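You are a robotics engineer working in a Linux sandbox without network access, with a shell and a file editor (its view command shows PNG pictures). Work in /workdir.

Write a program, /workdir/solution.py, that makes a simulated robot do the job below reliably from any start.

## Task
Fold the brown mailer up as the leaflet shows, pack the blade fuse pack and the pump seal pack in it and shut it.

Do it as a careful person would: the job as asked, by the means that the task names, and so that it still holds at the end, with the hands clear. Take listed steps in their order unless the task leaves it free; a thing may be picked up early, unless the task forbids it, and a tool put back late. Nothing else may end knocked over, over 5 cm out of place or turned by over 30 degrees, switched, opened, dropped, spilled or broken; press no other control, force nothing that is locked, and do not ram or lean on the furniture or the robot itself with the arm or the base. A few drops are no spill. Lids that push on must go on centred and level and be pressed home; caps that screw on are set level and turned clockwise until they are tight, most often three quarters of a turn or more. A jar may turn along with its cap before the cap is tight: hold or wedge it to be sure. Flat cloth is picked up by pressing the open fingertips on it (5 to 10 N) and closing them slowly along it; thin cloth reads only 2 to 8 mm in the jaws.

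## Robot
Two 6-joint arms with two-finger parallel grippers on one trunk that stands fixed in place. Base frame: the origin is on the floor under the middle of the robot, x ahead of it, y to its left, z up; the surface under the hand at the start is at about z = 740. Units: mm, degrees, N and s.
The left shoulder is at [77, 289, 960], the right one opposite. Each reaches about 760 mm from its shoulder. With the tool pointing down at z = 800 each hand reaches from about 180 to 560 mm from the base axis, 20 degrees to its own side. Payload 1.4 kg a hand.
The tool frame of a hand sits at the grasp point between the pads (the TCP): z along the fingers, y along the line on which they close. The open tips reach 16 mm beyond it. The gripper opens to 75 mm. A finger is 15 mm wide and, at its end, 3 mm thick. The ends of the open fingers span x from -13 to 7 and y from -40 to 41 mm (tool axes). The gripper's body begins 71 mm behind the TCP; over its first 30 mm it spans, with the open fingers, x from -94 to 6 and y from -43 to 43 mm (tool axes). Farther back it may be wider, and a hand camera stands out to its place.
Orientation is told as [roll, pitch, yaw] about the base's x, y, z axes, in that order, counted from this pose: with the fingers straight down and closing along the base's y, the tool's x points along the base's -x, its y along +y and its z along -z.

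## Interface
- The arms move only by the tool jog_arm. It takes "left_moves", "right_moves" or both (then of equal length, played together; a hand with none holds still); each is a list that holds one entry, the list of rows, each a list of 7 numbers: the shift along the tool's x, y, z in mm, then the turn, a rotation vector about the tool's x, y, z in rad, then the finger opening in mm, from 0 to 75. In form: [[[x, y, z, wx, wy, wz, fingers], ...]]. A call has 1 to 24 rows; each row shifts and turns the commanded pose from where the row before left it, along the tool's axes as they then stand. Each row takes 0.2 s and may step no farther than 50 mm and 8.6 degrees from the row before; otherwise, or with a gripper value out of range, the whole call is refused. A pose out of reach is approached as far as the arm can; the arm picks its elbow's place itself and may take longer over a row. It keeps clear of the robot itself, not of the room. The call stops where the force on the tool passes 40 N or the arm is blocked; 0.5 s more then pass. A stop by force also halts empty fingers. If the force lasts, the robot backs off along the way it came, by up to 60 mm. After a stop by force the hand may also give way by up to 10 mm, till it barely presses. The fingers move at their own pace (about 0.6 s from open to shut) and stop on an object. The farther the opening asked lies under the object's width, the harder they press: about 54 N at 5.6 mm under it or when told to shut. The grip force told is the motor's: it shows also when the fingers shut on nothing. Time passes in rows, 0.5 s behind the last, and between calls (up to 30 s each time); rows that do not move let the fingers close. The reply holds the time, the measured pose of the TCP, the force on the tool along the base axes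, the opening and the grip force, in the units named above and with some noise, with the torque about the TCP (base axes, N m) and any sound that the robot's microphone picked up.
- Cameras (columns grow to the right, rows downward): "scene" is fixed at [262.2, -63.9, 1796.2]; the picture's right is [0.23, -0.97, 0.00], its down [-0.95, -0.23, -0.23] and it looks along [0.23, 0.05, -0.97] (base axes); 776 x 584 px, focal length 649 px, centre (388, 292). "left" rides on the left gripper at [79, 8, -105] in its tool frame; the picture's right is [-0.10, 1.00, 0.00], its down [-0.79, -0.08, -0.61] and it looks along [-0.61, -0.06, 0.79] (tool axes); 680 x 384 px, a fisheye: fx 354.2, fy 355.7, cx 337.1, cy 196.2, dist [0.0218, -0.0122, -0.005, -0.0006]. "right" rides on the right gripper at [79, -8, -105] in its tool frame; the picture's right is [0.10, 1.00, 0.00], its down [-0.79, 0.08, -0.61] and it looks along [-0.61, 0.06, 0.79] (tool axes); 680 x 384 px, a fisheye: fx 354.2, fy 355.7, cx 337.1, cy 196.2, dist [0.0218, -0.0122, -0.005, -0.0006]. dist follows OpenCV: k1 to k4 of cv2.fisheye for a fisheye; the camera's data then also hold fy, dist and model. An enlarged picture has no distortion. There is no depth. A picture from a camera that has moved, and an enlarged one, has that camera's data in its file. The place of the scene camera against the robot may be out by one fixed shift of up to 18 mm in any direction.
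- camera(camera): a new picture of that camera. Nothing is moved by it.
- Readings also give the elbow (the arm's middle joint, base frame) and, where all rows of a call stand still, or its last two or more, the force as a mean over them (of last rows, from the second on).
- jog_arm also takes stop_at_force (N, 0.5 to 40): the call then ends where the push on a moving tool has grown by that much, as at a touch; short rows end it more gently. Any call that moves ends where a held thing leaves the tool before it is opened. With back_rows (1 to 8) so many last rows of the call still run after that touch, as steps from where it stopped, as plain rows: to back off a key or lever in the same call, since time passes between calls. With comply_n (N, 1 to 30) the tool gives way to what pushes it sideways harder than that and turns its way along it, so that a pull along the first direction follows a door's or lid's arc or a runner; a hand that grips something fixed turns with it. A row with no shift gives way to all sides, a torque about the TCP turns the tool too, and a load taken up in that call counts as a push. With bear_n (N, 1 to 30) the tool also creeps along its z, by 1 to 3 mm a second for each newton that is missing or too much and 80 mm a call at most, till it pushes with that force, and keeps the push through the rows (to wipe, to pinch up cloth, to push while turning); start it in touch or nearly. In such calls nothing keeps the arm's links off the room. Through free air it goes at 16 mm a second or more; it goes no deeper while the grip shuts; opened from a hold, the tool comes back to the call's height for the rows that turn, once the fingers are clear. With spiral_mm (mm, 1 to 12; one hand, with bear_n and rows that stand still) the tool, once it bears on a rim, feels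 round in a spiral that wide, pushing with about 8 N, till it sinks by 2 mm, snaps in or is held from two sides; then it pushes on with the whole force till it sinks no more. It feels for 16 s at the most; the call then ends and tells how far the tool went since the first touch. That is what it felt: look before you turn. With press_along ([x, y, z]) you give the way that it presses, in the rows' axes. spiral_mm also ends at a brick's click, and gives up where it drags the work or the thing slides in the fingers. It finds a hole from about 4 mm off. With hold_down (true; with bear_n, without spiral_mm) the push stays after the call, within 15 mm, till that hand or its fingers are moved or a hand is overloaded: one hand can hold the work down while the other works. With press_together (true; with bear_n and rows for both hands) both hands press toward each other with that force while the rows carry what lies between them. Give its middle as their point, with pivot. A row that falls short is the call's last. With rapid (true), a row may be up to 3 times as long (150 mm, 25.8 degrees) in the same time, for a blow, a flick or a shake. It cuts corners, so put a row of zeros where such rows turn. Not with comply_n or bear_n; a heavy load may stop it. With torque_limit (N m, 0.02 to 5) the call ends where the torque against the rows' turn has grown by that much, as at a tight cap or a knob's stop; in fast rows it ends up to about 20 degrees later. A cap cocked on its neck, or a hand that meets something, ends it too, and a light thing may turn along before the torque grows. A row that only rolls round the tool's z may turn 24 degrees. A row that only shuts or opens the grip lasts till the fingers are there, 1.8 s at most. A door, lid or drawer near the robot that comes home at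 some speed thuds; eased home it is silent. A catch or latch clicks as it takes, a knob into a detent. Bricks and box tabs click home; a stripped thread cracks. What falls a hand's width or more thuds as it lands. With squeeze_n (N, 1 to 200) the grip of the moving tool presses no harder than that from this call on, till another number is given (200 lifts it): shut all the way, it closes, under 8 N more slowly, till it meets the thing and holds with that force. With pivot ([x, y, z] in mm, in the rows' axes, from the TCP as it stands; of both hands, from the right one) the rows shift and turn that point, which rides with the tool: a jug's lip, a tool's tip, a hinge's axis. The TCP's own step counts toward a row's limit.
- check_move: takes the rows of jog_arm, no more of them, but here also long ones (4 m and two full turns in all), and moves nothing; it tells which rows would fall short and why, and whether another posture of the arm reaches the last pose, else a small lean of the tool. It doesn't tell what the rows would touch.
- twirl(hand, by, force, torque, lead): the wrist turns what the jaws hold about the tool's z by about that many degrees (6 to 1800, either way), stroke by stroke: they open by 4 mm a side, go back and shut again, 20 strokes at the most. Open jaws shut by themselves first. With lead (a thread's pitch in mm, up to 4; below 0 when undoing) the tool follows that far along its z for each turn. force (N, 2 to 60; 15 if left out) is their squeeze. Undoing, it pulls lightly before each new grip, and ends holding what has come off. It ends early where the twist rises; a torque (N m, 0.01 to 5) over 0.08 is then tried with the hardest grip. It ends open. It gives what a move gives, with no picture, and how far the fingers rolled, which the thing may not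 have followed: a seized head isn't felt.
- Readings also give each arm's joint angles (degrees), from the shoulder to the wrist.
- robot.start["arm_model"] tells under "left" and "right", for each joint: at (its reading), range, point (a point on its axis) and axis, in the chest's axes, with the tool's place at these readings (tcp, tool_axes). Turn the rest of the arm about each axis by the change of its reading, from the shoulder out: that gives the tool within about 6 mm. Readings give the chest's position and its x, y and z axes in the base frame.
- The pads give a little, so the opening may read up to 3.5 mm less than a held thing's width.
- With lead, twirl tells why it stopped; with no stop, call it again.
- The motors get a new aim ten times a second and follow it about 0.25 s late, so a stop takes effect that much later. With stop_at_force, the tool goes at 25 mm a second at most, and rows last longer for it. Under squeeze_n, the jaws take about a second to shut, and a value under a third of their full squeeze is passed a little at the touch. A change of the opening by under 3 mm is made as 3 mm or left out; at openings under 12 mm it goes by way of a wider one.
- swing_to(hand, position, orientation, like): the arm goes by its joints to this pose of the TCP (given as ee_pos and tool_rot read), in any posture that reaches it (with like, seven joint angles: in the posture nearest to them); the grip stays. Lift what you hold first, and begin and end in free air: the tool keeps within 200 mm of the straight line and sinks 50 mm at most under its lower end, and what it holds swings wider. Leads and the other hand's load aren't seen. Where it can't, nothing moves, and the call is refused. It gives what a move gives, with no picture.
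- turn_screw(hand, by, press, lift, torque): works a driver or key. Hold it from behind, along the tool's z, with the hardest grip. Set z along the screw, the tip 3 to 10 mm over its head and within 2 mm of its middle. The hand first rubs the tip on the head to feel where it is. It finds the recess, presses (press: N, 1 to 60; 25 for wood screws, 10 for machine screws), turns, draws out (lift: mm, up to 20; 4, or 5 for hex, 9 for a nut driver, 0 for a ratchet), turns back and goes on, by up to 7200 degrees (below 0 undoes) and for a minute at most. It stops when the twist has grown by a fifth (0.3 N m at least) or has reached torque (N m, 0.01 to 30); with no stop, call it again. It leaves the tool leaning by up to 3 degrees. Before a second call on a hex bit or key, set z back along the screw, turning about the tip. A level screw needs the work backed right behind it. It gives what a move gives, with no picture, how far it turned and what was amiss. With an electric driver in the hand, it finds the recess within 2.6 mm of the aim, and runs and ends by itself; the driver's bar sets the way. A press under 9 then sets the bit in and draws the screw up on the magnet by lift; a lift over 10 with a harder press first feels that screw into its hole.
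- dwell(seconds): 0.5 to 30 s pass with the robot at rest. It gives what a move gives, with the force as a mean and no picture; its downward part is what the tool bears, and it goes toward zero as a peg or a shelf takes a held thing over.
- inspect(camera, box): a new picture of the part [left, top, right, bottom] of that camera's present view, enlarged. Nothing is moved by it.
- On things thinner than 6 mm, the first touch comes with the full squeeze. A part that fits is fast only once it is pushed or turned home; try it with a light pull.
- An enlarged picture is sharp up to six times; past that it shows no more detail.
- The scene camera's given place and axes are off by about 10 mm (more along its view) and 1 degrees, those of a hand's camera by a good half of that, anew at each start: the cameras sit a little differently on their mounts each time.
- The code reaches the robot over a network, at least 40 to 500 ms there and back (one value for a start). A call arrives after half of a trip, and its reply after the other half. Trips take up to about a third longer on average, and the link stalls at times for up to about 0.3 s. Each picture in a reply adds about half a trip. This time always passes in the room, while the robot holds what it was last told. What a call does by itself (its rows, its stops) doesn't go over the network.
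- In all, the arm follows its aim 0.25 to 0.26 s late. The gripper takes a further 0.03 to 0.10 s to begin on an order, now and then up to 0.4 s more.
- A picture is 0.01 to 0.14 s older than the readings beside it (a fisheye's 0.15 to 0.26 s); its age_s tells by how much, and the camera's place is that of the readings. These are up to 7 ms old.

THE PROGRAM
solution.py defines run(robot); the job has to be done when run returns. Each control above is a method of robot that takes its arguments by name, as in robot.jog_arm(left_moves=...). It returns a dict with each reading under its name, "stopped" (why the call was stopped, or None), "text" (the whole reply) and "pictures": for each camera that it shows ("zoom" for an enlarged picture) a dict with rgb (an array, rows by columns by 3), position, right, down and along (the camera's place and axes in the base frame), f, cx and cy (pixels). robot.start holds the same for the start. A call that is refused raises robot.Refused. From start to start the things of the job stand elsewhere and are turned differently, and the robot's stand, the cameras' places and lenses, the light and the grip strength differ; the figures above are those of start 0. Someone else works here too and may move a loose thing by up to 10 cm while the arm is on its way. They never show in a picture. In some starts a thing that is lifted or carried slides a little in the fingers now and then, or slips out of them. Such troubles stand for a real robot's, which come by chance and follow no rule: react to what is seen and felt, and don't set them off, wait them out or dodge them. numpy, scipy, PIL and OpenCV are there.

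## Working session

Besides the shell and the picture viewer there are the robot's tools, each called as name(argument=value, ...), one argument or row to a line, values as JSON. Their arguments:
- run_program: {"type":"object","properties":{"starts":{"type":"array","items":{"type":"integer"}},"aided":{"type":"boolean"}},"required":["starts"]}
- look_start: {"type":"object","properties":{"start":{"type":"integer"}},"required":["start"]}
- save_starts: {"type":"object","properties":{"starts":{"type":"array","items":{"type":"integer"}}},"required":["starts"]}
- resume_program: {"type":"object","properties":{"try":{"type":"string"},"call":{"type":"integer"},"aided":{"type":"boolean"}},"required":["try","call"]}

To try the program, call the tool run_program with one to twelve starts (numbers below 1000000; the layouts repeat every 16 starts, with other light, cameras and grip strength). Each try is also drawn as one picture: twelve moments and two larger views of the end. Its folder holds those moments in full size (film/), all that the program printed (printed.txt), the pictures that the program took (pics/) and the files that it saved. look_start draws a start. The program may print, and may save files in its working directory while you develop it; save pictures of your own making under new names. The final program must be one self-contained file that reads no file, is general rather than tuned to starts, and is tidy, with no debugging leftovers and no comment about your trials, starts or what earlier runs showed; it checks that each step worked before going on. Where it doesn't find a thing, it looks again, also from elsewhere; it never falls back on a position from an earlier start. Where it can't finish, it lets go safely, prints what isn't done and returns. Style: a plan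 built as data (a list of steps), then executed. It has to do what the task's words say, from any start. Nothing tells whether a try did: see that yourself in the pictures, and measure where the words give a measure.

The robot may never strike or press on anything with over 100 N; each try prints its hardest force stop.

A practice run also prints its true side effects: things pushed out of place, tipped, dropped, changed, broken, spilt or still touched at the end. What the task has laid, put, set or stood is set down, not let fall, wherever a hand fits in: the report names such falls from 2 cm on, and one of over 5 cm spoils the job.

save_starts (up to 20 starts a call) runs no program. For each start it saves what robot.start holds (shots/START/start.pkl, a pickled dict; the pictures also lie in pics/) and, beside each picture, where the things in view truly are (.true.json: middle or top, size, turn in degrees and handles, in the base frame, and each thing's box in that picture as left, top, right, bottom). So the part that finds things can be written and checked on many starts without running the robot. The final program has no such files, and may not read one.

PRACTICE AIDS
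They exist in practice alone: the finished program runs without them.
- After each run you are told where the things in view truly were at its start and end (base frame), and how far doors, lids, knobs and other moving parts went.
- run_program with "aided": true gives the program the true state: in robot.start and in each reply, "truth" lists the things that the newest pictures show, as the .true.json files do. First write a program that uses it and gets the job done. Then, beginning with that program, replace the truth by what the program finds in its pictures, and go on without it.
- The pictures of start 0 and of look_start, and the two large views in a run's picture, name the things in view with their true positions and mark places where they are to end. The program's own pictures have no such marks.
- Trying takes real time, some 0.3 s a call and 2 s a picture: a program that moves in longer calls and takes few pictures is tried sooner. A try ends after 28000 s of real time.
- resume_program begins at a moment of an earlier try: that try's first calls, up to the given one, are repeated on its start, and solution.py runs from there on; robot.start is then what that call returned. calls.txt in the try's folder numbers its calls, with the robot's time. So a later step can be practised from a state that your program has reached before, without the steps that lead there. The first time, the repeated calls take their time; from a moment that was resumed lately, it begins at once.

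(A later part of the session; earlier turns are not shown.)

```bash
cd /workdir; sed -n 1,380p dev/p6_steps.py
```

```text
# ---------------------------------------------------------------- the steps

EAR_LEANS = {    # the tool's lean when an ear is at 0, 75 and 150 degrees
    'back': ((-35, 29, -17), (-58, 36, 4), (-62, 33, 30)),
    'front': ((105, 33, 18), (115, 51, 4), (70, 51, -3)),
}
ROLL = (    # angle of the inner side wall from upright, outward lean of the tool and reach of the fingertip on that wall
    (15, 41, 46), (33, 34, 46), (52, 26, 47), (72, 18, 49), (90, 12, 49), (105, 8, 49), (120, 4, 48), (135, 2, 47))
CLAMP = (    # inward lean of the tool, and its push outward and down, while it works a side wall's tabs in
    (22, 1, 7), (26, 2, 10), (30, 2.6, 12), (34, 2.8, 12), (38, 3, 12))
SET_TIME = 20     # s for which a crease is held overfolded, so that it springs back less
PACK_LEAN = 35    # degrees by which a hand leans away from the open lid while it puts a pack in
LID, TUCK = 109.6, 55.0


def along_flap(angle):
    """The direction of the lid or the tuck flap when it is turned this far forward from upright."""
    return vec(0, -sin(angle), cos(angle))


def on_tuck(u, lid, tuck, reach, face=1):
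    """A point on the tuck flap's outer face (or, for face 0, inside the card), this far from its crease."""
    corner = vec(u, 56.5, 64.4) + LID * along_flap(lid)
    return corner + reach * along_flap(lid + tuck) + face * CARD / 2 * along_flap(lid + tuck - 90)


def on_lid(u, lid, reach):
    """A point on the lid's outer face, this far from the tuck flap's crease."""
    return on_tuck(u, lid, 0, -reach)


def tuck_push(lid, tuck, reach, tuck_moment, lid_moment):
    """The force on the tuck flap that puts these moments, in N mm, on its crease and on the lid's."""
    across = tuck_moment / reach
    along = (across * (reach + LID * cos(tuck)) - lid_moment) / (LID * sin(tuck))
    return -across * along_flap(lid + tuck - 90) - along * along_flap(lid + tuck)


class Job(Bench):
    """What the steps of the plan do, and how they tell that they are done."""

    def __init__(self, robot):
        super().__init__(robot)
        self.surveyed, self.packs = None, {}
        self.loose = set()    # the sides whose walls were pressed and did not click

    def angle(self, crease):
        return self.shape.angles[crease]

    def lid_lean(self):
        return self.angle('back') + self.angle('lid') - 90

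    # ---- getting ready

    def is_calibrated(self):
        return self.surveyed is not None and np.linalg.norm(self.surveyed - self.shape.origin) < 45

    def calibrate(self):
        """Calibrate on the blank, and choose the place at which both hands can work on it."""
        if not self.survey():
            return
        self.surveyed = self.shape.origin
        if self.home is None:
            edge = table_front([self.view(camera) for camera in ('scene', *SIDE)])
            x = max(368, edge + 60)
            if -12 < x - 119.5 - edge < 18:
                x = edge + 119.5 + 18
            self.home = vec(x, 0, TABLE)

    # ---- the packs

    def locate(self, pack):
        """Search the table for a pack; the hand that is to take it."""
        for spot in (None, (280, 430), (330, 250), (260, 130)):
            if spot:
                self.rig.move({name: [Aim((spot[0], -spot[1] * side, TABLE + 200), rotz(-90) @ attitude(side, 0), 75,
                                          pace=FAST)] * 3 for name, side in SIDE.items()})
            for camera in ('scene', *SIDE):
                self.packs[pack] = find_pack(self.view(camera), pack)
                if self.packs[pack]:
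                    return 'left' if self.packs[pack][0][1] > 0 else 'right'
        raise Failed(f'the {pack} is not to be seen')

    def grasp(self, side, middle, heading, lean):
        """The aim that takes a pack across its width."""
        return max((Aim(middle + UP * (3 + lean / 18), rotz(heading + turn) @ attitude(side, 0, 0, lean), 75)
                    for turn in (90, -90)), key=lambda aim: aim.margin(side))

    def pick(self, name, pack, lean):
        """Close in on the pack, looking at it on the way, grip it and lift it a little. False if it is not in hand."""
        hand = self.rig.hands[name]
        aim = self.grasp(hand.side, *self.packs[pack], lean)
        self.rig.move({name: [Aim(aim.tip + UP * 130, aim.R, 75, pace=FAST)]})
        for distance in (80, 40, 40, 40):
            self.rig.move({name: [Aim(aim.tip - distance * aim.R[:, 2], aim.R, 75, pace=FAST)] * 3})
            before, self.packs[pack] = self.packs[pack], find_pack(self.view(name), pack)
            aim = self.packs[pack] and self.grasp(hand.side, *self.packs[pack], lean)
            if not aim or aim.margin(hand.side) < 3:
                return False
            if distance == 40 and np.linalg.norm(self.packs[pack][0] - before[0]) < 8:
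                break
        self.rig.move({name: [Aim(aim.tip - 30 * aim.R[:, 2], aim.R, 75, pace=STEADY), Aim(aim.tip, aim.R, 75, pace=GENTLE)]})
        if abs(self.rig.grip(name, 0, 12) - PACKS[pack][1][1]) > 7:
            self.rig.grip(name, 75)
            return False
        return self.carry(name, pack, [Aim(aim.tip + UP * 16, aim.R, 0, pace=GENTLE)])

    def carry(self, name, pack, aims):
        """Move with the pack in hand; False, with the fingers open, if it has slipped out."""
        self.rig.move({name: aims}, carrying=True)
        if self.rig.grip(name, 0, 12) > PACKS[pack][1][1] - 7:
            return True
        self.rig.grip(name, 75)
        return False

    def room_at(self, point):
        """How far a point on the table is from the blank on its way home, and from where the hands work on it."""
        shape, gaps = self.shape, [max(abs(point[1]) - 290, point[0] - self.home[0] - 70)]
        for t in np.linspace(0, 2, 15):
            origin = shape.origin + min(t, 1) * (self.home - shape.origin)
            rim = origin + RIM @ rotz(shape.yaw + max(t - 1, 0) * (-90 - shape.yaw)).T
            gaps.append(np.linalg.norm((rim - point)[:, :2], axis=1).min() - 10)
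        return min(gaps)

    def is_aside(self, pack):
        self.locate(pack)
        return self.room_at(self.packs[pack][0]) > 52

    def put_aside(self, pack):
        """Set a pack down clear of the work, lying the way in which it is to be picked up later."""
        name = 'left' if self.packs[pack][0][1] > 0 else 'right'
        side = SIDE[name]
        spots = [vec(self.home[0] + dx, -side * y, TABLE + 3) for dx, y in ((95, 385), (20, 390), (140, 330), (-40, 380))]
        spot, R = max(spots, key=lambda spot: min(self.room_at(spot), 75)), rotz(-90) @ attitude(side, 0)
        if self.pick(name, pack, 0) and self.carry(name, pack, [Aim(spot + UP * 14, R, 0, pace=100)]):
            self.rig.move({name: [Aim(spot - UP, R, 0, pace=SLOW)]})
            self.rig.grip(name, 75)
        self.park(name)

    def is_packed(self, pack, _):
        """Whether a camera sees the pack lying on the floor of the box."""
        M = rotz(self.shape.yaw)
        top = self.shape.origin + (table_grid((-88, 89), (-52, 53), 3, CARD + PACKS[pack][1][2]) - UP * TABLE) @ M.T
        for camera in ('scene', *SIDE):
            view = self.view(camera, True)
            shown = view.clear(top) & (self.shape.cast(view.place, top.reshape(-1, 3))[1] > 0).reshape(top.shape[:2])
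            if (shown & (view.sample(pack_colour(view, pack), top) > 0.5)).sum() * 9 > 500:
                return True
        return False

    def pack(self, pack, u):
        """Lay a pack on the floor of the box, this far to the right of its middle."""
        self.let_go()
        name = self.locate(pack)
        if self.grasp(SIDE[name], *self.packs[pack], PACK_LEAN).margin(SIDE[name]) < 8 or not self.pick(name, pack, PACK_LEAN):
            self.locate(pack)
            self.put_aside(pack)
        else:
            way, u = self.way(name), u * SIDE[name]
            way.to((max(way.tip()[0], 180), way.tip()[1], 22), pace=100).to((180, -4, 24), (0, 0, PACK_LEAN))
            way.to((175, -4, 92)).to((u, -4, 92))
            if self.carry(name, pack, way.aims):
                way = self.way(name).to((u, 4, 55), pace=STEADY).to((u, 6, 22))
                self.run(way.to().to(), carrying=True)
                self.run(way.to((u, 6, 6), pace=SLOW), carrying=True)
                self.rig.grip(name, way.hand.width + 8)
            way = self.way(name)
            self.run(way.to((way.tip()[0], -4, 105), pace=STEADY).to(by=(60, -20, 25), pace=FAST))
        self.see()

    # ---- front and back walls

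    def lift_walls(self):
        """Lift the blank by its front edge to break the back wall's crease, then stand the front wall up."""
        self.hold('left', 'back wall')
        way, out, hinge = self.way('right'), -BACK, vec(45, 56.5, CARD / 2)
        way.to((110, -100, 120), (90, 15, 10), 60, 1, NONE, FAST)
        pivot, radius = self.catch(way, vec(45, 56.5, 0), vec(45, -119.5, 0), ((90, 0, 8),) * 2, 60, 1)
        self.run(way.arc(pivot, out, radius, (3, 6, 10, 15, 20, 25, 30, 35, 40), 0.7, 3.5, SLOW,
                         lambda angle: (90, min(angle - 3, 22), 8)))
        caught = abs(np.linalg.norm((way.tip() - pivot)[1:]) - radius) < 7
        self.run(way.arc(pivot, out, radius, (30, 20, 12), 0.5, 2, STEADY).to(by=14 * out, push=NONE))
        if not caught:
            self.run(way.to(by=(0, 0, 70)))
            return
        self.run(way.to((45, -128, 5)))
        self.run(way.to((45, -119, 5), push=2.5 * BACK, pace=SLOW))
        for angle, radius in ((6, 175), (21.5, 173), (42, 169), (63, 166), (85, 164), (100, 163)):
            way.arc(hinge, out, radius, [angle], 1.2, 2.5 * max(cos(angle), 0), 80)
        self.run(way)
        self.run(way.arc(hinge, out, 150, [100], 1.2, 1, SLOW))
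        self.rig.wait(8)
        self.run(way.arc(hinge, out, 150, (90, 80, 72), 0.5, 0, STEADY))
        self.run(way.to(gap=0, push=NONE).to().to().to())

        def pinch_at(floor, wall):
            tip = hinge + 113 * vec(0, -cos(floor), sin(floor)) + 37 * vec(0, -cos(wall), sin(wall))
            return way.to(tip, (90, 22, 0, 90 - wall), finger=0, pace=STEADY)

        self.run(pinch_at(55, 85))
        holder = self.way('left')
        holder.to(holder.tip(), push=-UP * 2).to(by=UP * 8, push=NONE, pace=SLOW).to((200, 60, 110), (90, 35, 0), pace=FAST)
        self.run(holder)
        self.holder = self.held = None
        for floor in (40, 25, 10, 0):
            pinch_at(floor, 90)
        self.run(way.to(push=-2 * UP))
        pinch_at(0, 105)
        self.run(pinch_at(0, 115))
        self.rig.wait(3)
        self.run(pinch_at(0, 80))
        self.run(way.to(gap=40, push=NONE).to().to().to(by=UP * 70).to((150, -70, 135), pace=FAST))
        self.see({'back': 48, 'front': 62})

    @contextmanager
    def back_wall_at(self, name, top):
        """Keep the back wall pushed forward to this angle, by the lid's wing."""
        way, start = self.way(name), self.angle('back')
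        hinge = vec(106, 63.5, CARD / 2)

        def swing(angle, force):
            way.arc(hinge + UP * 3 * (angle > 110), BACK, np.interp(angle, (40, 80), (120, 135)), [angle], force, 0, STEADY,
                    lambda angle: (max(0, 0.9 * (90 - angle)), 60, 0))

        behind = hinge + np.interp(start - 14, (40, 80), (120, 135)) * vec(0, cos(start - 14), sin(start - 14))
        way.to((210, 0, 150), (30, 55, 0), 0, 0, NONE, FAST).to(behind + (62, -45, 25), (max(0, 0.9 * (90 - start)), 60, 0))
        way.to(behind + (50, -4, 0))
        self.run(way.to(behind, pace=STEADY))
        for angle in np.linspace(start - 5, top, int((top - start) / 11) + 3):
            swing(angle, 1.4 * np.clip((angle - start + 10) / 60, 0, 1))
        self.follow(way, 0.8)
        yield
        for angle in np.arange(top - 20, 65, -20):
            swing(angle, max(0, (angle - 90) / 60))
        self.run(way.to(by=(60, 0, 0), pace=FAST).to(by=(35, -50, 20)))

    def fold_back_wall(self):
        self.hold('left', 'side flap')
        with self.back_wall_at('right', 157):
            self.rig.wait(SET_TIME)
        self.see({'back': 83})

    def fold_front_wall(self):
        self.hold('left', 'side flap')
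        way, start, hinge = self.way('right'), self.angle('front'), vec(-30, -56.5, CARD / 2)

        def at(angle):
            return (hinge + 48 * vec(0, -cos(angle), sin(angle)) - CARD / 2 * vec(0, sin(angle), cos(angle))
                    - 15 * max(0, cos(angle + 5)) * BACK)

        way.to((190, -60, 150), (90, 30, 5), 38, 1, NONE, FAST).to(at(start - 12) + (0, -6, 70), (90, 20, 5))
        self.run(way.to(by=UP * -70, pace=STEADY))
        for angle in np.linspace(start, 148, 9):
            way.to(at(angle), push=4 * np.clip((angle - start + 10) / 60, 0, 1) * vec(0, sin(angle), cos(angle)), pace=GENTLE)
        self.run(way)
        self.rig.wait(SET_TIME)
        for angle in (130, 110, 90, 75):
            way.to(at(angle), push=4 * max(0, (angle - 85) / 65) * vec(0, sin(angle), cos(angle)))
        self.run(way.to(by=(0, -6, 60), pace=STEADY).to((150, -60, 140), pace=FAST))
        self.see({'front': 83})

    def fold_ear(self, name, wall):
        self.hold(OTHER[name], 'side flap')
        way, side, tilt = self.way(name), -1 if wall == 'front' else 1, 84
        inward = vec(0, -side * sin(tilt), cos(tilt))
        hinge = vec(95, 56.5 * side, CARD / 2) + 13 * vec(0, side * cos(tilt), sin(tilt))

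        def lean(angle):
            return [np.interp(angle + 10, (0, 75, 150), values) for values in zip(*EAR_LEANS[wall])]

        start = hinge + 36 * RIGHT - 19 * inward
        if wall == 'back':
            way.to((220, 20, 120), (-10, 35, 0), 0, 0, NONE, FAST).to(start + (85, -5, 65), lean(-10)).to(start + (32, 0, 18))
        else:
            start += (-2, 3, 7)
            way.to(start + (10, 15, 80), lean(-10), 0, 0, NONE, FAST).to(start + (5, -4, 50))
        self.run(way.to(start, pace=STEADY))
        for angle in np.linspace(0, 153, 10):
            way.arc(hinge, RIGHT, 36, [angle - 10], 1.2 * min(1, angle / 25), 0.2, GENTLE, lean, inward)
        if self.follow(way.to()):
            self.rig.wait(SET_TIME)
            for angle in (130, 110, 90, 70):
                way.arc(hinge, RIGHT, 36, [angle - 10], max(0, (angle - 90) / 60), 0, GENTLE, lean, inward)
            way.to(by=(25, 0, 15), pace=FAST)
        else:
            way.to(way.tip(), push=NONE).to(by=(15, 0, 40), pace=STEADY)
        self.run(way.to(by=(45, 0, 55), pace=FAST))
        self.see({wall: self.angle(wall), f'{name} {wall} ear': 88})

    def straighten(self, wall):
        """Nudge a wall that has sagged outward back to upright."""
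        name = OTHER[self.holder] if self.holder else 'right'
        self.hold(OTHER[name], 'side flap')
        if wall == 'back':
            with self.back_wall_at(name, 96):
                self.rig.wait(1)
        else:
            way, hinge, out = self.way(name), vec(60, -60, CARD / 2), -BACK
            start = hinge + 50 * vec(0, -cos(self.angle(wall) - 18), sin(self.angle(wall) - 18))
            self.run(way.to((180, -60, 150), (90, 25, 5), 0, 0, NONE, FAST).to(start + UP * 60).to(start, pace=STEADY))
            self.follow(way.arc(hinge, out, 50, [75], 0.4, 0, STEADY).arc(hinge, out, 50, (86, 93), 1.3, 0, STEADY))
            self.run(way.arc(hinge, out, 50, [70], 0, 0, STEADY).to(by=UP * 60, pace=FAST))
        self.see({wall: 83})

    # ---- side walls

    def lift_side(self, name):
        """Lift a side flap off the table, so far that it stays a little raised."""
        self.hold(OTHER[name], 'front wall')
        way = self.way(name).to((235, -6, 90), (0, 8, 0), 50, -1, NONE, FAST)
        hinge, radius = self.catch(way, vec(98.3, -6, 0), vec(229.7, -6, 0), ((0, 8, 0), (0, 15, 0)), 50, -1)
        self.run(way.arc(hinge, RIGHT, radius, [3], 0.1, 3.5, 15, lambda angle: (0, 42, 0)))
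        for angle, under in ((12, 0), (24, 3), (36, 8), (48, 13), (58, 16)):
            way.arc(hinge, RIGHT, radius - under, [angle], 0.85 * min(1, angle / 22), 3.5 * (1 - angle / 60), 30)
        self.run(way)
        way.arc(hinge, RIGHT, radius - 14, (45, 33, 22), 0.2, 0, STEADY).to(by=(36, 0, -5), push=NONE)
        self.run(way.to(by=(5, 0, 70), pace=FAST))
        self.see({f'{name} outer': 24})

    def raise_side(self, way, v, forward):
        """Bring a side wall upright, with the inner finger over its inner half; the angle at which that half then is."""
        base, start = vec(98.3, v, CARD / 2), self.angle(f'{way.name} outer')
        curl = self.angle(f'{way.name} top') + self.angle(f'{way.name} inner')
        if curl < 60:
            way.to((255, v, 95), (0, 48, forward), 0, 0, NONE, FAST).to((250, v, 25)).to((235, v, 14), pace=STEADY)
            way.to((208, v, 14)).arc(base, RIGHT, 110, [20], 0.2).arc(base, RIGHT, 110, (35, 50), 0.5)
            self.run(way.to(gap=75, finger=1).to().to())
            self.follow(way.arc(base, RIGHT, 110, (62, 76, 88), 0.8))
            return 0
        base += 3 * RIGHT
        foot = base + 52 * vec(cos(start - 10), 0, sin(start - 10))
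        self.run(way.to(foot + (25, 0, 65), (0, 48, forward), 75, -1, NONE, FAST).to(foot + (20, 0, 15)).to(foot, pace=STEADY))
        self.follow(way.arc(base, RIGHT, 52, np.linspace(start, 90, 5), 1.5, 0, GENTLE,
                            lambda angle: (0, min(48, 115 - angle), forward)))
        self.run(way.to(lean=(0, 10, forward), gap=60))
        return 100

    def is_rolled(self, name):
        return self.stands(name) and name not in self.loose

    def stands(self, name):
        return self.angle(f'{name} outer') > 78 and self.angle(f'{name} top') + self.angle(f'{name} inner') > 150

    def roll_side(self, name):
        """Raise a side wall, roll its inner half over the ears and work its tabs into the slots."""
        v, forward = -22, 21

        def roll(rows, held):
            for angle, out, radius in rows:
                push = vec(min(-2.2 * cos(angle), -0.5), 0, -2.2 * sin(angle)) if held else -2 * UP
                tip = vec(95 - 5 * np.clip((angle - 70) / 30, 0, 1) - radius * sin(angle), v, 64 + radius * cos(angle))
                gap = (100 - tip[0]) * cos(out) + (66 - tip[2]) * sin(max(0, -out)) + max(0, (130 - angle) / 4)
                way.to(tip, (0, out, forward), min(75, gap) if angle > 100 else 75, 1, push, GENTLE)
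            return way

        def astride(lean, depth=30):
            """The middle between the fingertips, from the wall's top, when they clamp the wall at this lean."""
            gap = (9.5 + depth * sin(lean)) / cos(lean)
            return vec(depth * sin(lean) - gap / 2 * cos(lean), 0, -depth * cos(lean) - gap / 2 * sin(lean))

        def clamp(top, rows):
            for lean, outward, down in rows:
                if not self.rig.clicks:
                    self.run(way.to(top + astride(lean), (0, -lean, forward), push=(outward, 0, -down), pace=SLOW).to())

        if self.stands(name):
            way, rolled = self.way(name), True
            way.to((160, v, 130), (0, 0, forward), 48, 1, NONE, FAST).to((72, v, 90), (0, -10, forward))
            self.run(way.to((72, v, 35), pace=STEADY))
        else:
            self.hold(OTHER[name], 'front wall')
            way = self.way(name)
            start = self.raise_side(way, v, forward)
            rolled = self.follow(roll([row for row in ROLL if row[0] > start], True))
            self.run(way.to(way.tip(), push=-2 * UP))
            self.let_go()
            if rolled:
                self.run(roll(((145, -10, 46), (153, -18, 45)), False))
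```

```bash
cd /workdir; sed -n 381,800p dev/p6_steps.py
```

```text
        self.rig.clicks = 0
        self.loose.discard(name)
        if rolled:
            self.run(roll([(160, -22, 44)], False))
            self.run(way.to(finger=-1).to(gap=24, pace=SLOW).to().to().to().to().to(), squeeze_n=30)
            self.rig.grip(name, 0, 20)
            top = way.tip() - astride(22)
            clamp(top, CLAMP[:2])
            if not self.rig.clicks:    # a back wall that leans outward lifts its ear against the top of the side wall
                with self.back_wall_at(OTHER[name], 94):
                    clamp(top, CLAMP[1:])
            self.rig.relax(name)
            self.rig.grip(name, 60)
        else:
            reached = np.degrees(np.arctan2(92 - way.tip()[0], way.tip()[2] - 64))
            self.run(roll([row for row in ROLL[::-1] if 45 < row[0] < reached], False))
        self.run(way.to(way.tip(), push=NONE).to(by=(-8, 0, 30), pace=STEADY).to(by=UP * 50, lean=(0, 0, forward)))
        self.see({f'{name} outer': 90, f'{name} inner': 102, f'{name} top': 78})

    def is_locked(self, name):
        return name in self.locked

    def lock_side(self, name):
        """Press on the top of a side wall till its tabs click home."""
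        way = self.way(name).to((94.5, -5, 90), (80, -2, 11), 44, 0, NONE, FAST)
        self.run(way.to().to().to(by=UP * -21, pace=SLOW))
        self.run(way.to(way.tip() - UP * 2, push=-26 * UP).to())
        self.release(way)
        (self.locked if self.rig.clicks else self.loose).add(name)
        self.see({f'{name} outer': 90, f'{name} inner': 90})

    # ---- wings, tuck flap and lid

    def crease_wing(self, name):
        """Pinch a wing and swing it in, which breaks its crease."""
        self.hold(OTHER[name], 'front wall')
        way, v = self.way(name), on_lid(0, self.lid_lean(), 42)[1] - CARD / 2

        def swing(angle):
            return vec(86.8 + 38 * cos(angle), v - 38 * sin(angle), 131), (90 - angle, 45 * cos(angle), 45 * sin(angle))

        start = self.angle(f'{name} wing')
        way.to((215, 30, 200), swing(start)[1], 44, 0, NONE, FAST).to(swing(start)[0], by=(45, 0, 45))
        self.run(way.to(*swing(start), pace=STEADY).to().to())
        self.rig.grip(name, 0, 40)
        for angle in np.linspace(start, 104, 8)[1:]:
            way.to(*swing(angle))
        self.run(way)
        self.rig.wait(3)
        self.run(way.to(*swing(70)))
        self.rig.grip(name, 36)
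        self.run(way.to(by=(18, -40, 45)).to((185, -10, 175), (75, 50, 10), pace=FAST))
        self.see({f'{name} wing': 58})

    def fold_wing(self, name):
        """Fold a wing close to the lid between the fingers, so that it springs back to square."""
        self.hold(OTHER[name], 'front wall')
        way, v, start = self.way(name), on_lid(0, self.lid_lean(), 50)[1] - CARD / 2, self.angle(f'{name} wing')

        def at(angle):
            return vec(86.8 + 38 * cos(angle) + 1.4 * sin(angle), v - 38 * sin(angle) + 1.4 * cos(angle), 122)

        way.to((175, v - 30, 140), (90, 62, 0), 75, 1, NONE, FAST)
        self.run(way.to(at(start - 3) + (28, 0, 3), pace=STEADY))
        for angle, force, gap in ((start, 0.5, 75), (72, 1.8, 75), (85, 2.6, 68), (100, 2.8, 56), (115, 2.8, 46),
                                  (130, 2.6, 36), (142, 2.2, 28)):
            if angle >= start:
                way.to(at(angle), gap=gap, push=force * vec(-sin(angle), -cos(angle) * (1 if angle < 110 else 0.5), 0),
                       pace=GENTLE)
        self.follow(way)
        way.to(finger=-1).to((way.tip(-1)[0] - 3, v + 1.4, 122), gap=38 * sin(157) + CARD, push=-0.7 * RIGHT, pace=SLOW)
        self.run(way.to().to(), squeeze_n=15)
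        self.rig.wait(SET_TIME)
        way.to(finger=1).to(at(125), gap=42, push=-RIGHT, pace=GENTLE).to(at(100), gap=56, push=NONE).to(at(80), gap=62)
        self.run(way.to(by=(60, 0, 20), pace=FAST), squeeze_n=200)
        self.see({f'{name} wing': 90})

    def fold_tuck(self):
        """Pinch the tuck flap and turn it forward, then push it on with the upper finger, toward the lid's hinge.
        It is left well short of square, so that it will bear on the front wall and keep the lid shut."""
        self.hold('left', 'front wall')
        way, lid, start, reach, over = self.way('right'), self.lid_lean(), self.angle('tuck'), 40, 77
        first = min(lid + start, over)

        def bend(tuck, lid_moment, gap):
            lean, stiff = lid + lid_moment / 14, 172 if start < 50 else 172 * np.clip((tuck - start) / 60, 0, 1)
            return way.to(on_tuck(52, lean, tuck, reach - 2), (90, 22, 0, over), gap, -1,
                          tuck_push(lean, tuck, reach - 2, stiff, lid_moment), GENTLE)

        grip = on_tuck(52, lid, start, reach, 0)
        way.to((150, 10, 280) if start < 30 else (150, -50, 250), (90, 32, 0, max(8, first - 15)), 50, 0, NONE, FAST)
        way.to(grip + 22 * RIGHT + 38 * along_flap(first + 25 * cos(first)), (90, 22, 0, first))
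        self.run(way.to(grip + 20 * RIGHT + 25 * along_flap(first), pace=STEADY).to(grip).to().to())
        if start < 50:
            self.rig.grip('right', 0)
            for t in np.linspace(0, 1, 8)[1:]:
                lean, tuck = lid - 3 * t, start + t * (over - lid + 3 - start)
                way.to(on_tuck(52, lean, tuck, reach, 0), (90, 22, 0, lean + tuck), push=1.7 * t * BACK, pace=GENTLE)
            self.run(way)
            self.run(bend(over - lid + 3, -40, 0))
        for tuck, lid_moment, gap in ((84, 0, 13), (93, 25, 18), (103, 20, 24), (113, -10, 24), (120, -45, 24), (122, -55, 24)):
            bend(tuck, lid_moment, gap)
        self.follow(way, 3.5, 3)
        self.rig.wait(3)
        for tuck, share, gap in ((105, 0.5, 24), (85, 0.15, 30), (64, 0, 44)):
            way.to(on_tuck(52, lid, tuck, reach), gap=gap, push=share * tuck_push(lid, tuck, reach, 162, 0))
        self.run(way.to(by=UP * 8).to(by=(15, -50, 18), pace=STEADY).to((170, -45, 220), (90, 35, 0, 25), pace=FAST))
        self.let_go()
        self.see({'lid': self.angle('lid') + 3, 'tuck': 72})

    def tilt_lid(self):
        """Bear down on the lid's corner and swing it half way, so that it stays leaning a little forward."""
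        way, lid, tuck = self.way('right'), self.lid_lean(), self.angle('tuck')
        corner = on_tuck(8, lid, tuck, 12)
        way.to((170, 0, 220), (90, 36, 0), 24, 1, NONE, FAST).to(corner + (20, -8, 40))
        self.run(way.to(corner + UP * 5, (90, 36, 0, -10), pace=STEADY).to(corner, push=-2 * UP, pace=SLOW))
        for lean, push in ((lid + 4, (0, -0.4, -4.5)), (lid + 10, (0, 0, -5)), (22, (0, 0, -4.2)), (32, (0, 0, -3.2))):
            if lean > lid:
                way.to(on_tuck(8, lean, tuck + 12, 12), push=push, pace=GENTLE)
        self.follow(way.to(on_lid(8, 41, 17), finger=-1, push=(0, 0.6, -2.8)), 1.2)
        way.to(on_lid(8, 22, 17) + (0, 5, 6), push=NONE).to(by=(15, 0, 35), pace=FAST)
        self.run(way.to((170, -10, 220)))
        self.see({'lid': 22, 'tuck': tuck})

    def tuck_in(self):
        """Press the tuck flap in with the front finger, close the rear one on the lid, and lower both till the flap
        is behind the front wall. The rear finger stays on the lid."""
        way, lid, start = self.way('right'), self.lid_lean(), self.angle('tuck')

        def fork(lean, tuck, bear, wider=0.0, higher=0.0):
            front, over = on_tuck(8, lean, tuck, 39), max(-8, lean + tuck / 2 - 90)
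            gap = (on_lid(8, lean, 0) - front) @ along_flap(lean - 90) / cos(lean - over)
            return way.to(front + UP * higher, (90, 32 - lean / 8, 0, over), gap + wider, 1, -UP * bear, GENTLE)

        fork(lid, start, 0, 16, 45).aims[-1].pace = FAST
        self.run(fork(lid, start, 0, 16, 4).to())
        for more, share, bear, wider in ((2, 0.1, 0.4, 14), (5, 0.4, 1, 7), (7, 0.7, 1.6, 2), (9, 1, 2, 0)):
            fork(min(lid + more, 46), start + share * (114 - start), bear, wider)
        for squeeze in (114, 124, 134):
            fork(max(lid, 39), squeeze, 2)
            self.follow(fork(46, squeeze, 2), 1.2)
            views = [self.view('scene', True), self.view('left')]
            if self.measure(views, {'lid': 46, 'tuck': 112}) is not None and self.angle('tuck') > 108:
                way = self.way('right')
                for lean in (52, 57, 62, 67):
                    fork(lean, squeeze, 1.8)
                self.follow(way, 1.2)
                for lean, over, gap in ((69, 15, 48), (73, -3, 60), (76, -3, 75)):
                    way.to(on_lid(8, lean, 35), (90, 25, 0, over), gap, -1, (0, -0.5, -3))
                return self.run(way)
        fork(38, 95, 1, 4)
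        fork(30, start, 0, 16, 4)
        self.run(fork(30, start, 0, 16, 45).to((170, -10, 220), pace=FAST))
        return False

    def shut_lid(self):
        """Lead the tuck flap in, unless it is inside already, and press the lid home."""
        way, lid = self.way('right'), self.lid_lean()
        if lid > ENTRY:
            way.to(on_lid(8, lid, 32) + UP * 50, (90, 25, 0, -3), 75, -1, NONE, FAST)
            self.run(way.to(by=UP * -40, pace=STEADY).to(by=UP * -10, pace=SLOW))
        if lid > ENTRY or self.tuck_in():
            way = self.way('right')
            reach = LID - np.linalg.norm((way.tip() - on_tuck(0, 0, 0, -LID, 0))[1:])
            for lean in (82, 88, 91):
                way.to(on_lid(8, max(lean, lid), reach), push=-4.5 * UP, pace=GENTLE)
            self.follow(way, 1.0)
            self.run(way.to(way.tip() - UP, push=-12 * UP))
            self.rig.wait(SET_TIME)
            self.release(way, 70)
        self.see({'lid': 90, 'tuck': 68})

    def finish(self):
        """Let go of whatever the hands hold and take them clear."""
        self.let_go()
        self.park(*SIDE)


# ---------------------------------------------------------------- the plan

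def folded(**least):
    """A check that creases, given with underscores in their names, are folded at least this far."""
    return lambda job, *_: all(job.angle(name.replace('_', ' ')) >= angle for name, angle in least.items())


class Step(NamedTuple):
    what: str
    action: Callable
    arguments: tuple
    done: Callable         # tells whether the step's aim is met
    tries: int = 3
    back: int = 0          # so many earlier steps are checked again after each try
    needed: bool = True    # if not, the work goes on when its tries are used up


def straightening(wall):
    return Step(f'straighten the {wall} wall', Job.straighten, (wall,), folded(**{wall: 79}), 2, needed=False)


def ear_steps(side):
    for wall in ('back', 'front'):
        yield straightening(wall)
        yield Step(f'fold the {side} {wall} ear in', Job.fold_ear, (side, wall), folded(**{f'{side}_{wall}_ear': 76}), 4, 1)


def side_steps(side):
    yield Step(f'lift the {side} side', Job.lift_side, (side,), folded(**{f'{side}_outer': 12}), 5)
    yield Step(f'roll the {side} side wall in', Job.roll_side, (side,), Job.is_rolled, 6, 1)
    yield Step(f'lock the {side} side wall', Job.lock_side, (side,), Job.is_locked, 4, 2)


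def wing_steps(side):
    yield Step(f'crease the {side} wing', Job.crease_wing, (side,), folded(**{f'{side}_wing': 42}))
    yield Step(f'fold the {side} wing', Job.fold_wing, (side,), folded(**{f'{side}_wing': 80}), 3, 1)


PLAN = [
    Step('find the blank', Job.calibrate, (), Job.is_calibrated, 4),
    *[Step(f'clear the {pack} away', Job.put_aside, (pack,), Job.is_aside, 5) for pack in PACKS],
    Step('slide the blank to the middle', Job.go_home, (), Job.is_home, 7),
    Step('calibrate the arms there', Job.calibrate, (), Job.is_calibrated),
    Step('square the blank', Job.go_home, (), Job.is_home, 4, needed=False),
    Step('lift the front and back walls', Job.lift_walls, (), folded(front=35, back=25), 4),
    Step('fold the back wall up', Job.fold_back_wall, (), folded(back=76)),
    Step('fold the front wall up', Job.fold_front_wall, (), folded(front=76)),
    *ear_steps('right'), *ear_steps('left'), straightening('back'),
    *side_steps('right'), *side_steps('left'),
    *[Step(f'pack the {pack}', Job.pack, (pack, u), Job.is_packed, 6) for pack, u in zip(PACKS, (-32, 32))],
    *wing_steps('left'), *wing_steps('right'),
    Step('fold the tuck flap', Job.fold_tuck, (), folded(tuck=68), 4),
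    Step('tilt the lid', Job.tilt_lid, (), folded(lid=16)),
    Step('shut the lid', Job.shut_lid, (), folded(lid=85), 4),
]


def execute(job, plan):
    """Do each step till its check is met. Gives the steps that are left undone."""
    index, tries = 0, [0] * len(plan)
    try:
        while index < len(plan):
            step = plan[index]
            done = step.done(job, *step.arguments)
            if not done and tries[index] < step.tries:
                tries[index] += 1
                step.action(job, *step.arguments)
                index -= step.back
            elif done or not step.needed:
                index += 1
            else:
                raise Failed(f'could not {step.what}')
    except (Failed, job.rig.robot.Refused) as trouble:
        print(f'Stopped: {trouble}.')
    return plan[index:]


def run(robot):
    job = Job(robot)
    undone = execute(job, PLAN)
    job.finish()
    print('Not done: ' + '; '.join(step.what for step in undone) if undone else 'The mailer is folded, packed and shut.')
```

resume_program(
  try="077_start4",
  call=327,
  aided=true,
)

```text
start 4: the program ran to its end; ended at 1172 s after 249 calls; force stops 0; side effects: none; picture: runs/078_start4/film.png
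truly, at the start (base frame, mm): brown mailer middle [360.0, -90.0, 741.0], turned -75.0 degrees; blade fuse pack middle [350.0, 284.0, 749.0], turned -24.0 degrees; brown mailer inside top [363.0, -89.0, 743.0], turned -75.0 degrees; pump seal pack middle [403.0, -410.0, 749.0], turned -88.0 degrees; brown mailer left inner wall middle [308.0, 103.0, 741.0], turned to 0.0 degrees (shut 90.0, open 0.0); brown mailer left wall top middle [317.0, 69.0, 741.0], turned to 0.0 degrees (shut 90.0, open 0.0); brown mailer left outer wall middle [326.0, 36.0, 741.0], turned to -0.0 degrees (shut 90.0, open 0.0); brown mailer left back ear middle [412.0, 48.0, 741.0], turned to 0.0 degrees (shut 90.0, open 0.0); brown mailer left front ear middle [245.0, 4.0, 741.0], turned to -0.0 degrees (shut 90.0, open 0.0); brown mailer right front ear middle [307.0, -228.0, 741.0], turned to -0.0 degrees (shut 90.0, open 0.0); brown mailer left lid wing middle [500.0, 62.0, 741.0], turned to 0.0 degrees (shut 90.0, open 0.0); brown mailer front wall middle [275.0, -112.0, 741.0], turned to 0.0 degrees (shut 90.0, open 0.0); brown mailer back wall middle [445.0, -67.0, 741.0], turned to -0.0 degrees (shut 90.0, open 0.0); brown mailer right outer wall middle [393.0, -215.0, 741.0], turned to -0.0 degrees (shut 90.0, open 0.0); brown mailer right wall top middle [402.0, -249.0, 741.0], turned to 0.0 degrees (shut 90.0, open 0.0); brown mailer right inner wall middle [411.0, -282.0, 741.0], turned to 0.0 degrees (shut 90.0, open 0.0)
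truly, at the end (base frame, mm): brown mailer middle [376.0, -3.0, 741.0], turned -92.0 degrees; blade fuse pack middle [473.0, 381.0, 749.0], turned 0.0 degrees; brown mailer inside top [380.0, -3.0, 743.0], turned -92.0 degrees; pump seal pack middle [403.0, -410.0, 749.0], turned -88.0 degrees; brown mailer right lid wing middle [433.0, -116.0, 859.0], turned to 1.3 degrees (shut 90.0, open 0.0); brown mailer left lid wing middle [443.0, 104.0, 859.0], turned to 1.4 degrees (shut 90.0, open 0.0); brown mailer right wall top middle [370.0, -140.0, 795.0], turned to 39.0 degrees (shut 90.0, open 0.0); brown mailer right inner wall middle [371.0, -110.0, 807.0], turned to 71.8 degrees (shut 90.0, open 0.0); brown mailer left front ear middle [346.0, 94.0, 774.0], turned to 89.2 degrees (shut 90.0, open 0.0); brown mailer left inner wall middle [385.0, 196.0, 742.0], turned to 0.1 degrees (shut 90.0, open 0.0); brown mailer right outer wall middle [371.0, -121.0, 766.0], turned to 51.9 degrees (shut 90.0, open 0.0); brown mailer tuck flap middle [436.0, -6.0, 942.0], turned to -1.4 degrees (shut 90.0, open 0.0); brown mailer right front ear middle [338.0, -97.0, 774.0], turned to 89.5 degrees (shut 90.0, open 0.0); brown mailer left wall top middle [383.0, 162.0, 742.0], turned to -0.1 degrees (shut 90.0, open 0.0); brown mailer right back ear middle [407.0, -101.0, 775.0], turned to 85.5 degrees (shut 90.0, open 0.0); brown mailer left back ear middle [416.0, 88.0, 775.0], turned to 94.8 degrees (shut 90.0, open 0.0)
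truly, parts that move: brown mailer left inner wall turns from 90 (shut) to 0 (open) degrees: 0 at the start, 0 to 0.4 on the way, 0.1 at the end; brown mailer left wall top turns from 90 (shut) to 0 (open) degrees: 0 at the start, -0.3 to 0.1 on the way, -0.1 at the end; brown mailer left outer wall turns from 90 (shut) to 0 (open) degrees: -0 at the start, -0 to 0.8 on the way, 0.3 at the end; brown mailer left back ear turns from 90 (shut) to 0 (open) degrees: 0 at the start, -7.5 to 159.5 on the way, 94.8 at the end; brown mailer left front ear turns from 90 (shut) to 0 (open) degrees: -0 at the start, -11.6 to 152.5 on the way, 89.2 at the end; brown mailer right front ear turns from 90 (shut) to 0 (open) degrees: -0 at the start, -11.6 to 152.3 on the way, 89.5 at the end; brown mailer left lid wing turns from 90 (shut) to 0 (open) degrees: 0 at the start, 0 to 8.7 on the way, 1.4 at the end; brown mailer front wall turns from 90 (shut) to 0 (open) degrees: 0 at the start, 0 to 141.9 on the way, 84.9 at the end
   FAULT clamp skipped
Stopped: could not roll the right side wall in.
FAILED 19 roll the right side wall in call 576 | ['eBR=94(86) iR=64(72)', 'eBR=94(86) oR=50(52) tR=50(39) iR=65(72)']
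steps 19 19 19 19 19 19  t=1171
```

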